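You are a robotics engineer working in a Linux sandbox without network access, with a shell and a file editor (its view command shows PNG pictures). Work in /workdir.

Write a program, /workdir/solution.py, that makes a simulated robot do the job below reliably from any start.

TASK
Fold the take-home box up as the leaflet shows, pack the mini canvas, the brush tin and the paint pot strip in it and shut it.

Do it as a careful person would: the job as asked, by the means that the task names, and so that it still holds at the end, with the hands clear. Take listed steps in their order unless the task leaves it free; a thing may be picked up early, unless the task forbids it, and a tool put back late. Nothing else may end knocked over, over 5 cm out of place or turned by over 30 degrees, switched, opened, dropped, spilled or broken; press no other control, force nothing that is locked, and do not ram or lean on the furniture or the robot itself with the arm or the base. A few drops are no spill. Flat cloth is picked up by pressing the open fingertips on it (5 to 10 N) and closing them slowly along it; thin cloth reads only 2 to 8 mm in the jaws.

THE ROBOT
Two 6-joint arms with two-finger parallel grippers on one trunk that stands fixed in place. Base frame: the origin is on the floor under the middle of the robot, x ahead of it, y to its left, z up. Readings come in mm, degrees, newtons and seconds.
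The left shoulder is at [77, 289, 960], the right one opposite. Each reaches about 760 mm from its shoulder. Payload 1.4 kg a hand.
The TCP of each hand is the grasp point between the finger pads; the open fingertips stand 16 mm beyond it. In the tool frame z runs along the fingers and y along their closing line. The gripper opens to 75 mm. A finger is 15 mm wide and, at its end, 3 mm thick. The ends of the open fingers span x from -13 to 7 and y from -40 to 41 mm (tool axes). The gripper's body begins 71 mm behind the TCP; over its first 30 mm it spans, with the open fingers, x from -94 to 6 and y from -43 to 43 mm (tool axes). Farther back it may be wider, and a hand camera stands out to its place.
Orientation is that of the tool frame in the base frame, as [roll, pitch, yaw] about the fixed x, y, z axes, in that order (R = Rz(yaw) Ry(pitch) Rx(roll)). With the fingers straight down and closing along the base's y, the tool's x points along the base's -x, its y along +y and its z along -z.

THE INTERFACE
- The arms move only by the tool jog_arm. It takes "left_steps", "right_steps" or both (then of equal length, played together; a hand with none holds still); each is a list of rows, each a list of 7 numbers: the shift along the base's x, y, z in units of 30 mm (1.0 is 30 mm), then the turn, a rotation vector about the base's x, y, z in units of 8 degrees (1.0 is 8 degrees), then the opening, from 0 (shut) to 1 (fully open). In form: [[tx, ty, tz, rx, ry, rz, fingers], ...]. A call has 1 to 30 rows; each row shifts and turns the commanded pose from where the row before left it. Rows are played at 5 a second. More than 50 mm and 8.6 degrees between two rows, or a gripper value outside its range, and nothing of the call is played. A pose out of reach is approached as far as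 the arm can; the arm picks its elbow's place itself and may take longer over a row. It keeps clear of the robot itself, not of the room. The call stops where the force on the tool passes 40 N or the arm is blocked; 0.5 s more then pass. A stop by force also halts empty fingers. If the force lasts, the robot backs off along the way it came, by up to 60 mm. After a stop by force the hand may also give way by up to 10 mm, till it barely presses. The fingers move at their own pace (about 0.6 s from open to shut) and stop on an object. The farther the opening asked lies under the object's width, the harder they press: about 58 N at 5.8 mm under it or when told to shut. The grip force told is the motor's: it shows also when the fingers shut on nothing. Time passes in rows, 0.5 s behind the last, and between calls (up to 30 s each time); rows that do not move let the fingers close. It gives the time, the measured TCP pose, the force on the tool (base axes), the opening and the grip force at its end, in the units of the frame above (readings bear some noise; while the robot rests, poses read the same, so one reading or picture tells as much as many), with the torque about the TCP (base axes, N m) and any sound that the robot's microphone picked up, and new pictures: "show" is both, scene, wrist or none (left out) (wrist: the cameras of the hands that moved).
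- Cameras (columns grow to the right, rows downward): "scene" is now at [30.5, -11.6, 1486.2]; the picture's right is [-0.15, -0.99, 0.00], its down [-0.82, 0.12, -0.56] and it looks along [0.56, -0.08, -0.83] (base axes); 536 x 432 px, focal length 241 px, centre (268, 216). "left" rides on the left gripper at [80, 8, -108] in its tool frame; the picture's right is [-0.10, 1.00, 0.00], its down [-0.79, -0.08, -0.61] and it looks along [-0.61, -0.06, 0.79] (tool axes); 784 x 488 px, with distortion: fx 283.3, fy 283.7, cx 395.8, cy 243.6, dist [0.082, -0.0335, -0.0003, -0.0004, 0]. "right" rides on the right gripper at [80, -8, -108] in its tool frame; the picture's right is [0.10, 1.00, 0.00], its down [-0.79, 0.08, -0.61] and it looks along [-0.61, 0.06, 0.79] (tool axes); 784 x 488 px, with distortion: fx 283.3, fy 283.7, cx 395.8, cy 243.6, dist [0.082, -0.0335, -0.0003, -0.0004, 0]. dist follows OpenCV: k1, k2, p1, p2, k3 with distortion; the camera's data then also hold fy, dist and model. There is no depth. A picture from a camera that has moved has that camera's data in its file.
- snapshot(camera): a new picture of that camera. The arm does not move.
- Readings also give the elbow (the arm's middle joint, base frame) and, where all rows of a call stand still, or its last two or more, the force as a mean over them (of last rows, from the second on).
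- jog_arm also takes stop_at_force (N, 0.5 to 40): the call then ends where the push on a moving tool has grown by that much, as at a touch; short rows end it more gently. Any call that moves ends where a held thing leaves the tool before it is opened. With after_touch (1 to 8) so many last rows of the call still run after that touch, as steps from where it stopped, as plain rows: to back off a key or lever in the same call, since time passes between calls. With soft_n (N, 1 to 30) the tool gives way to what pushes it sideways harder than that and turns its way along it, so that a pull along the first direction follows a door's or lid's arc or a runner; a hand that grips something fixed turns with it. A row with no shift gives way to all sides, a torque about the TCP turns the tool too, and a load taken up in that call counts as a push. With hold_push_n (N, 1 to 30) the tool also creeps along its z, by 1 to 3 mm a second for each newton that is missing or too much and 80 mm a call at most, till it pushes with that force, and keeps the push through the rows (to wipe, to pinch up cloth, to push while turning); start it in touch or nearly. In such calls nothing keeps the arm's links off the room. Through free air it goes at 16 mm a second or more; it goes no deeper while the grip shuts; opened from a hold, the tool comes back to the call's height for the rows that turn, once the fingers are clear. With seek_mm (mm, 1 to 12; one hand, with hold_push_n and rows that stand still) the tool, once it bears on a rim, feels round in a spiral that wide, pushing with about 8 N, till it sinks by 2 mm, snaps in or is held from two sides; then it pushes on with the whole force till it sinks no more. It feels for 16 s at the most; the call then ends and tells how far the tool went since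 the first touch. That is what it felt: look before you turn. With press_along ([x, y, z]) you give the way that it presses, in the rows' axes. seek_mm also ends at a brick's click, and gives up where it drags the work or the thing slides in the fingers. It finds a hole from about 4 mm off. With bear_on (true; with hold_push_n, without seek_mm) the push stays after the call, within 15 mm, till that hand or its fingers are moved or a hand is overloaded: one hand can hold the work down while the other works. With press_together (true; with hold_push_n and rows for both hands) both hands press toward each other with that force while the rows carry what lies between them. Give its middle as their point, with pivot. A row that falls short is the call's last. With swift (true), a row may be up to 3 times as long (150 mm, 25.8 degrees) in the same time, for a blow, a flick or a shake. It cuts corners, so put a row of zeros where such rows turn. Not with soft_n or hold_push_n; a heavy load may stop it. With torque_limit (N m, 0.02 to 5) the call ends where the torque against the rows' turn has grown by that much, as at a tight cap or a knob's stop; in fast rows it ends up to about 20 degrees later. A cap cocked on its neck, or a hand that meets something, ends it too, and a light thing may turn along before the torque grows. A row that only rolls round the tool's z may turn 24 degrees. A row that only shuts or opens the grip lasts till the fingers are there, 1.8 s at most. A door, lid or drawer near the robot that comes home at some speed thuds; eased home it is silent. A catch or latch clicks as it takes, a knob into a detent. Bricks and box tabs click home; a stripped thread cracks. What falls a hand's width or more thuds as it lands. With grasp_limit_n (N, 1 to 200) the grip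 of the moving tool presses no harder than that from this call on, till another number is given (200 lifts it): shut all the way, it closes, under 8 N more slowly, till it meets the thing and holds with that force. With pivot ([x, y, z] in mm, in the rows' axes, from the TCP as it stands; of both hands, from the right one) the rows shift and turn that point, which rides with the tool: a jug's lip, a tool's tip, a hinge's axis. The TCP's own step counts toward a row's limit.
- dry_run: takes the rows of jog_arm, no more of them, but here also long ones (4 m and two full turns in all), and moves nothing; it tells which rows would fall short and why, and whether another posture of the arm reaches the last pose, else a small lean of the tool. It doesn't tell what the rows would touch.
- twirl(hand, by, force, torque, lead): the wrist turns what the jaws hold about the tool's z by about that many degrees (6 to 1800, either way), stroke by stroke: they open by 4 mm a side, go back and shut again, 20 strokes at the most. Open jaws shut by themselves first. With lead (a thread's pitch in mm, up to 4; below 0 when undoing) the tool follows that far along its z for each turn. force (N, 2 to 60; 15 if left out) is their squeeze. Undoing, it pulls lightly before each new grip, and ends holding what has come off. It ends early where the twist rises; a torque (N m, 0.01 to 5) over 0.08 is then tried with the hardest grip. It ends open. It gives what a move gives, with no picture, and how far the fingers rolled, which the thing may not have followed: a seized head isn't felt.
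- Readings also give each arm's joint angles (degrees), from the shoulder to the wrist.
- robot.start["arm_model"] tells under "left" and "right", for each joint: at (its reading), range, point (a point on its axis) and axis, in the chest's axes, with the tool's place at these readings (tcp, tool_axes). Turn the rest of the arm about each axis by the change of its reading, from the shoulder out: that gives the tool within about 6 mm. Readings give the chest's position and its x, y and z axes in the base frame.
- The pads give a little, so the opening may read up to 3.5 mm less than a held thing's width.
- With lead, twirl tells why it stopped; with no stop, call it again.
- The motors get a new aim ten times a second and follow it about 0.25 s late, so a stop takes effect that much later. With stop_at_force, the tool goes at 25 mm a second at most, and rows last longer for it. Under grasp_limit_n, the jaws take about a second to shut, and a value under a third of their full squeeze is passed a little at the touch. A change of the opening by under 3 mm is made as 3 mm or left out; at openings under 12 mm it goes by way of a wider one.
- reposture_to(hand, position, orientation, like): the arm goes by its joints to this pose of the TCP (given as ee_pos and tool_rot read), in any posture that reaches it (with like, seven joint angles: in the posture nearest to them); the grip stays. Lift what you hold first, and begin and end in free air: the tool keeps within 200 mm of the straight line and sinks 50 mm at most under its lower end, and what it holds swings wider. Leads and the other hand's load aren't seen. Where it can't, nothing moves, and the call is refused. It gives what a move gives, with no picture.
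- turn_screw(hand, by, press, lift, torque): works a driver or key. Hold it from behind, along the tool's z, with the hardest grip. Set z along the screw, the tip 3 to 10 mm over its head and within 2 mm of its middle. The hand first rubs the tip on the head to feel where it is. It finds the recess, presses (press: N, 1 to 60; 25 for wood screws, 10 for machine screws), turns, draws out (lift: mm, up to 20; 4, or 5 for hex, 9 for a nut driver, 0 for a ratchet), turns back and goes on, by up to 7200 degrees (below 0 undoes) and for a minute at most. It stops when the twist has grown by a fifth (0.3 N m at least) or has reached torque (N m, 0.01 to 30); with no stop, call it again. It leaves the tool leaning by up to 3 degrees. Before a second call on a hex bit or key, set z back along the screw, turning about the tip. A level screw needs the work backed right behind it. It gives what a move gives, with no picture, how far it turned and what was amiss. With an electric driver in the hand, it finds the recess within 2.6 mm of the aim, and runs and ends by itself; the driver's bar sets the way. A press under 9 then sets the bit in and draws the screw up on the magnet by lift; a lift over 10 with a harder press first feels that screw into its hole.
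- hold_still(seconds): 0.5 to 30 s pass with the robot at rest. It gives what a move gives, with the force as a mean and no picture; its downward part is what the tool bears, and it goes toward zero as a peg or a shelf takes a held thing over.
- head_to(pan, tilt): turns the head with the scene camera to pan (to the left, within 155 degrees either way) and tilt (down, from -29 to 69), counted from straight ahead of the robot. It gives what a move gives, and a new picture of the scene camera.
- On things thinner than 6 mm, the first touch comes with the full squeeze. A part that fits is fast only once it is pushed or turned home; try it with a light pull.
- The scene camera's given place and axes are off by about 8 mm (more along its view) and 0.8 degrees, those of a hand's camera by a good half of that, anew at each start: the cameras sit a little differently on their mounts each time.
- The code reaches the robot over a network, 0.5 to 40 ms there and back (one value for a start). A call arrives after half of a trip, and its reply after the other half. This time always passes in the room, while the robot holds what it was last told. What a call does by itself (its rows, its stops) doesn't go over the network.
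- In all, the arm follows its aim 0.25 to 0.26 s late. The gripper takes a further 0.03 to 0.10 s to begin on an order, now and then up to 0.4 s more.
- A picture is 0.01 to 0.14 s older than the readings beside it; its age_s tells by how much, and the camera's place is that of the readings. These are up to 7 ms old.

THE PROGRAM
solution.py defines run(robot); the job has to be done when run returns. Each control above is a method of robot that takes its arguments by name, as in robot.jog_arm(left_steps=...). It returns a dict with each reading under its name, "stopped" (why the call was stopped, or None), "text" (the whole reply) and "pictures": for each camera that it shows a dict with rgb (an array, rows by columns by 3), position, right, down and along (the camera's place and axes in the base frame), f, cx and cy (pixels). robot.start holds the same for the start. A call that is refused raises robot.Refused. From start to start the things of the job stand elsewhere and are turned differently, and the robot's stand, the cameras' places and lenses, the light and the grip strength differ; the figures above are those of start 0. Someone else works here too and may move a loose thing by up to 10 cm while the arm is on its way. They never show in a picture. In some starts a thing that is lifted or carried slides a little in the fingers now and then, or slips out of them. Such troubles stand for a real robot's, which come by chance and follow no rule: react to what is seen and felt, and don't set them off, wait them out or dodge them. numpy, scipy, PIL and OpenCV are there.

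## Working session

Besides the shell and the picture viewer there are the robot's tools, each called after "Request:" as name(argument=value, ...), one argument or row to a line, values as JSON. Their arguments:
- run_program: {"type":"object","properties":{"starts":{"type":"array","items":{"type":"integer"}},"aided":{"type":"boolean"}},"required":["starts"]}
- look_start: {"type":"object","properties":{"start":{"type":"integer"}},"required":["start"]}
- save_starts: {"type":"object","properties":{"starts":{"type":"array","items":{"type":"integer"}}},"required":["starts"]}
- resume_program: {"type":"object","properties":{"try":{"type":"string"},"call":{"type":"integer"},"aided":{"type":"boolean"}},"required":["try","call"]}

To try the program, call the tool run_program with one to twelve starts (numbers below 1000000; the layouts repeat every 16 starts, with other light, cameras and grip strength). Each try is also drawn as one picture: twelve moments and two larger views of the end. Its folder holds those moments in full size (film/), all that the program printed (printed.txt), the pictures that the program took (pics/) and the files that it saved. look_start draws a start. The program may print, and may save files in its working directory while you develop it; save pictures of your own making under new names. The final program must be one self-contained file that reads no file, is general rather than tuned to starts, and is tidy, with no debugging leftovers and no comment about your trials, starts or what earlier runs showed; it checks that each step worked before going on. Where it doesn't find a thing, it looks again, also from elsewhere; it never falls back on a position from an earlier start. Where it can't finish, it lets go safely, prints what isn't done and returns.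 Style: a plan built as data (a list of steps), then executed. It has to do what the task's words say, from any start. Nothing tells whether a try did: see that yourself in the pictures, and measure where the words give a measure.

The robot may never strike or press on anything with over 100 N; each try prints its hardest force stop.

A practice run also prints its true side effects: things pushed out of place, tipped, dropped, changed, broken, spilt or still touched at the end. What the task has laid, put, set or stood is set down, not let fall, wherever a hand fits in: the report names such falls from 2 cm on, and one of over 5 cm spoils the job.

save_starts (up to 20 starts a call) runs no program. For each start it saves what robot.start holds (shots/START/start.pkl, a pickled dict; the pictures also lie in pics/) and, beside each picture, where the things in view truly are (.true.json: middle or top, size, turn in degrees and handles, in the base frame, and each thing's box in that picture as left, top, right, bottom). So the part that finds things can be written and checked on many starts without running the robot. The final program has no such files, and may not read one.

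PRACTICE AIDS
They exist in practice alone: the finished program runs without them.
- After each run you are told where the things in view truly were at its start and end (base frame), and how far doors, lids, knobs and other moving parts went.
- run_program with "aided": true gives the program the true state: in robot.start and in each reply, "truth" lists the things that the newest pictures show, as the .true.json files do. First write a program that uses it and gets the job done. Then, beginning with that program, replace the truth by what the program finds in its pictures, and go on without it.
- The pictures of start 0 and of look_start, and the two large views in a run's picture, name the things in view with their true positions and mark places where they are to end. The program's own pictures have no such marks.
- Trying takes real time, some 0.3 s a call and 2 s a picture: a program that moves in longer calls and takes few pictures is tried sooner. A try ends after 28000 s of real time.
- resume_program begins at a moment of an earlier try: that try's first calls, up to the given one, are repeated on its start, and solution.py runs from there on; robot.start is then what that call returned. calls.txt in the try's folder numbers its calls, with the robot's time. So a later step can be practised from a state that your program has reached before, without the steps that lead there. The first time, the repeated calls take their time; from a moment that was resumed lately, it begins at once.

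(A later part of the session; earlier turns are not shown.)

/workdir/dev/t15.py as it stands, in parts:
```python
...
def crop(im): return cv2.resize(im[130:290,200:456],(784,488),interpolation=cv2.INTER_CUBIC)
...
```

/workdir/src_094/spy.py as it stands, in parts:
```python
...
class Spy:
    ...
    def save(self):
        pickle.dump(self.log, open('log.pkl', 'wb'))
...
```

View /tmp/check094_0.png

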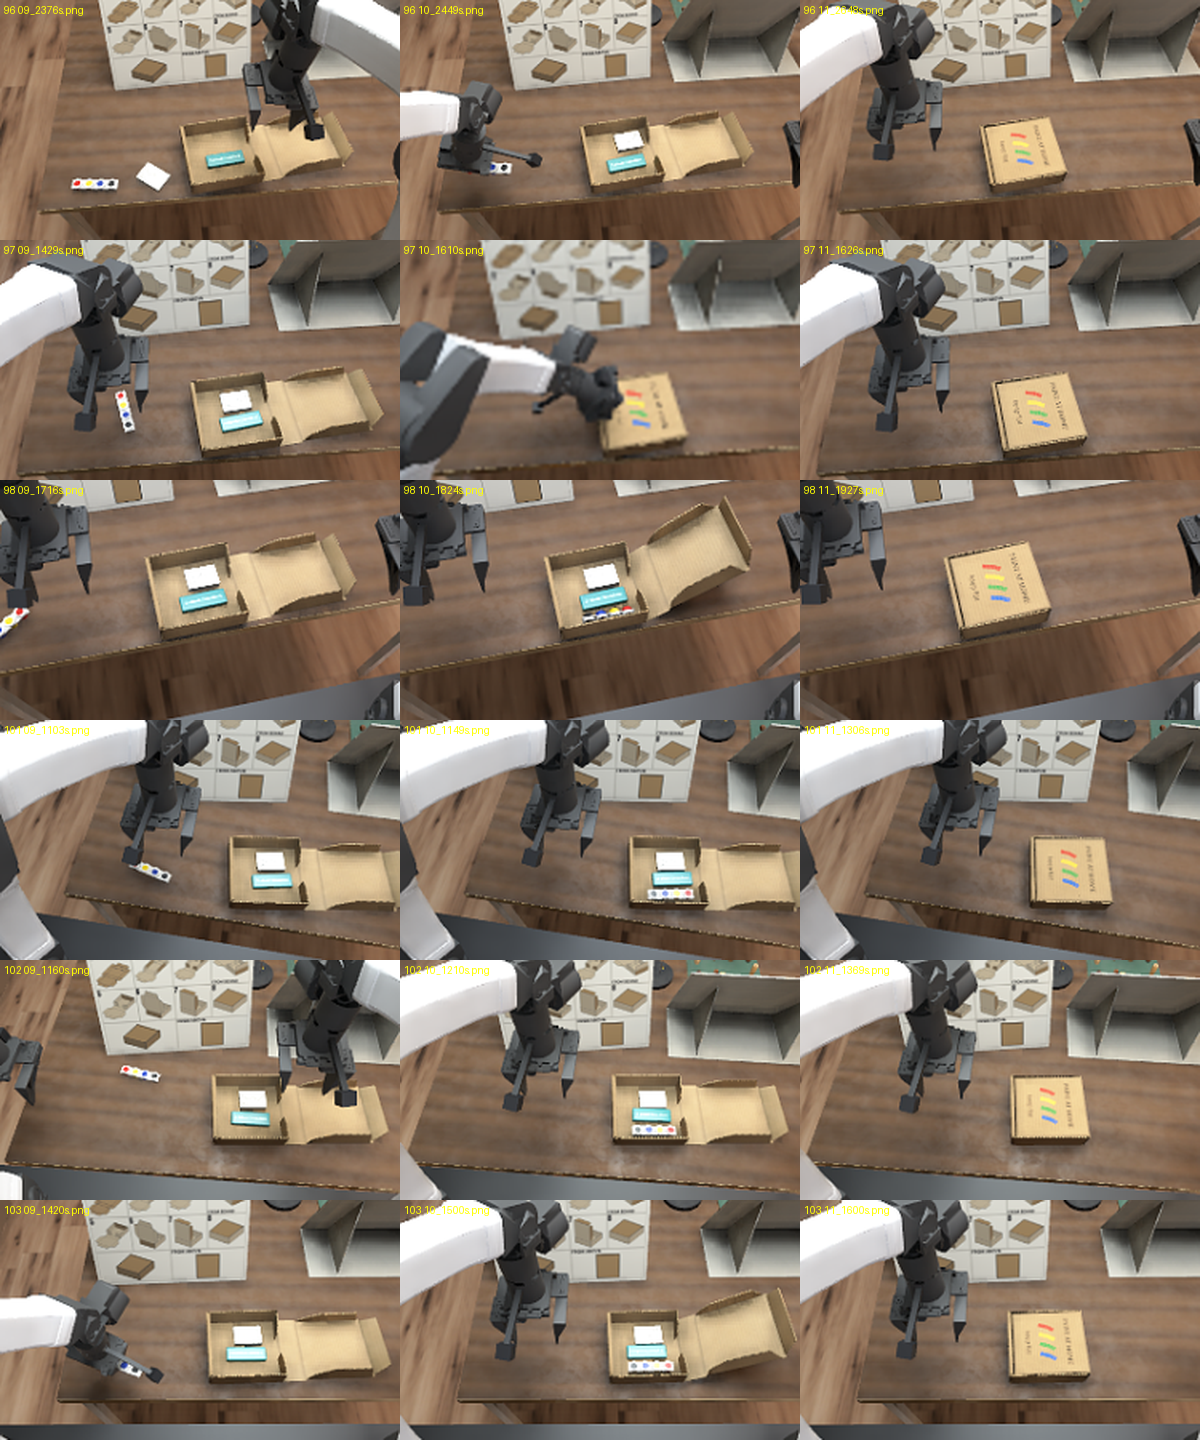

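View /tmp/check094_1.png

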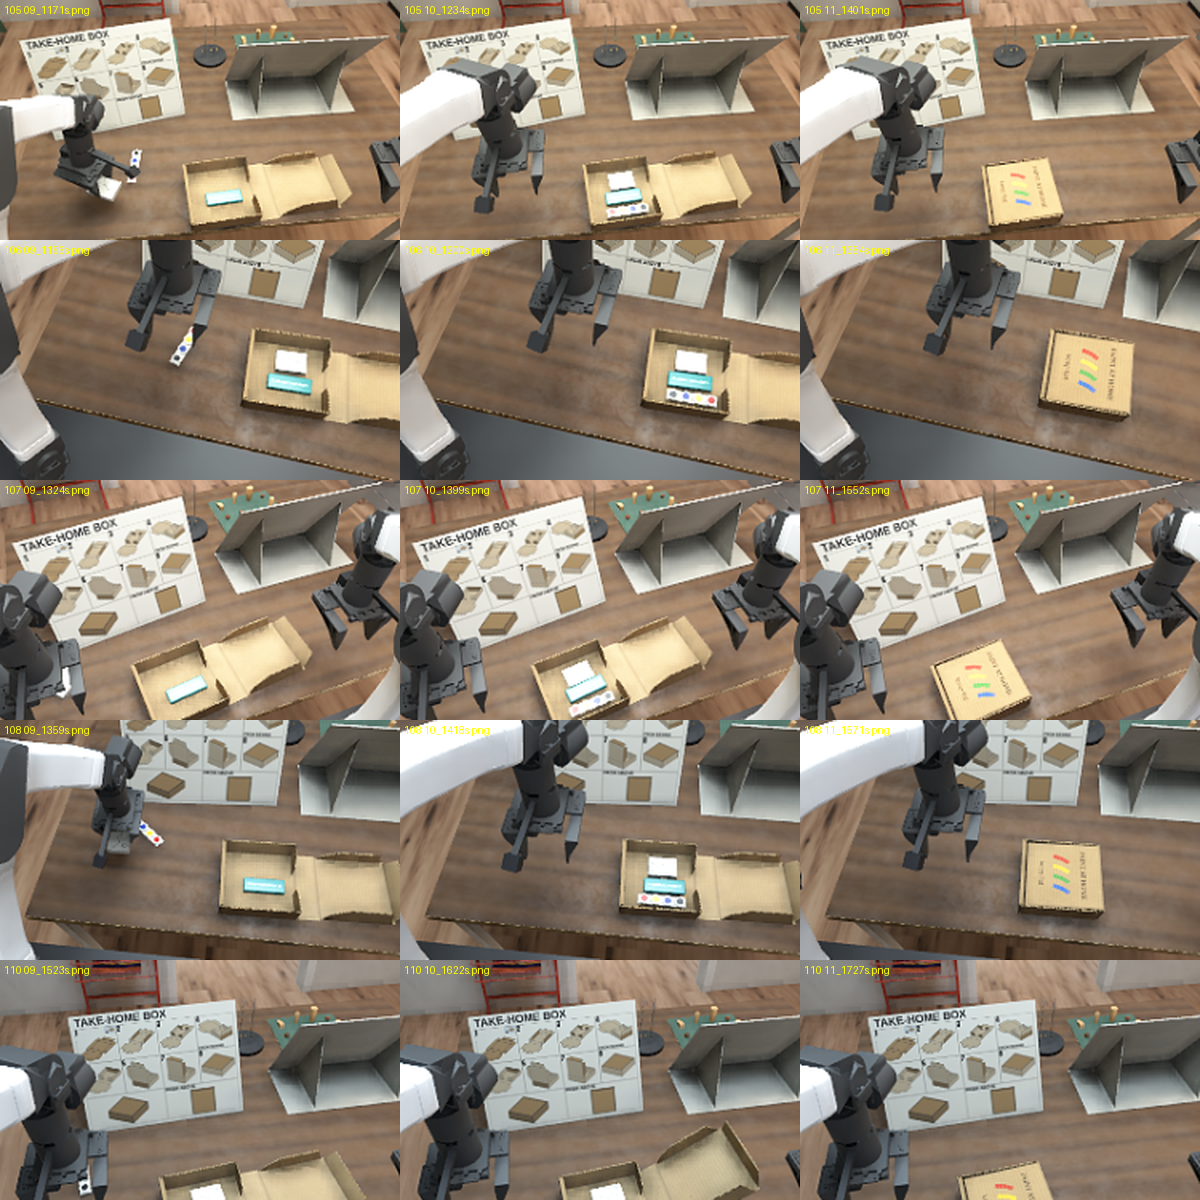

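```bash
cd /workdir; python3 - <<'E'
from PIL import Image, ImageDraw
import glob
W,H=268,216
im=Image.new('RGB',(W*6,H*3+400))
for i,s in enumerate((96,97,110)):
    fs=sorted(glob.glob(f'runs/094_start{s}/pics/*scene.png'), key=lambda f:int(''.join(c for c in f.split('/')[-1].split('_')[0] if c.isdigit()) or 0))
    print(s,len(fs),[f.split('/')[-1] for f in fs[-6:]])
    for j,f in enumerate(fs[-6:]):
        a=Image.open(f).convert('RGB').crop((150,120,400,322)).resize((W,H),Image.LANCZOS)
        ImageDraw.Draw(a).text((4,4),f'{s} {f.split("/")[-1]}',fill=(255,255,0))
        im.paste(a,(j*W,i*H))
for j,f in enumerate(sorted(glob.glob('runs/094_start110/film/*.png'))[10:12]):
    im.paste(Image.open(f).convert('RGB'),(j*640,H*3))
im.save('/tmp/check094_2.png')
E
```

```text
96 95 ['1425_scene.png', '1430_scene.png', '1437_scene.png', '1456_scene.png', '1486_scene.png', '1537_scene.png']
97 50 ['842_scene.png', '845_scene.png', '856_scene.png', '867_scene.png', '896_scene.png', '949_scene.png']
110 59 ['919_scene.png', '922_scene.png', '931_scene.png', '942_scene.png', '972_scene.png', '1029_scene.png']
```

View /tmp/check094_2.png

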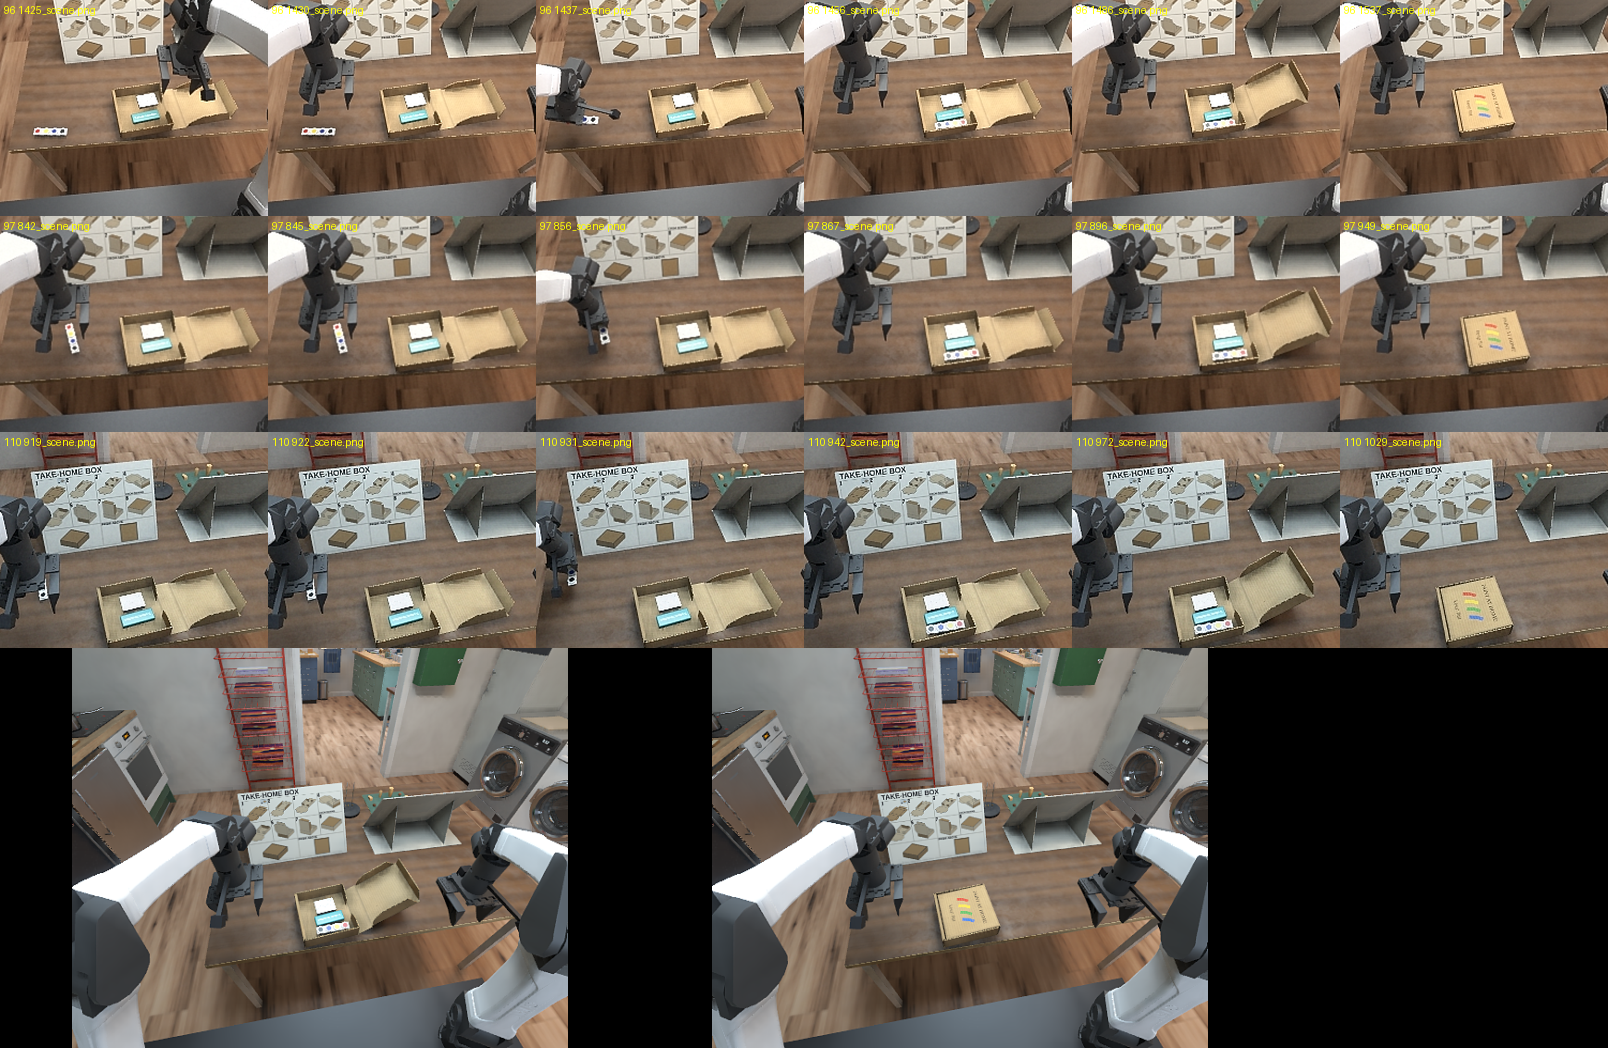

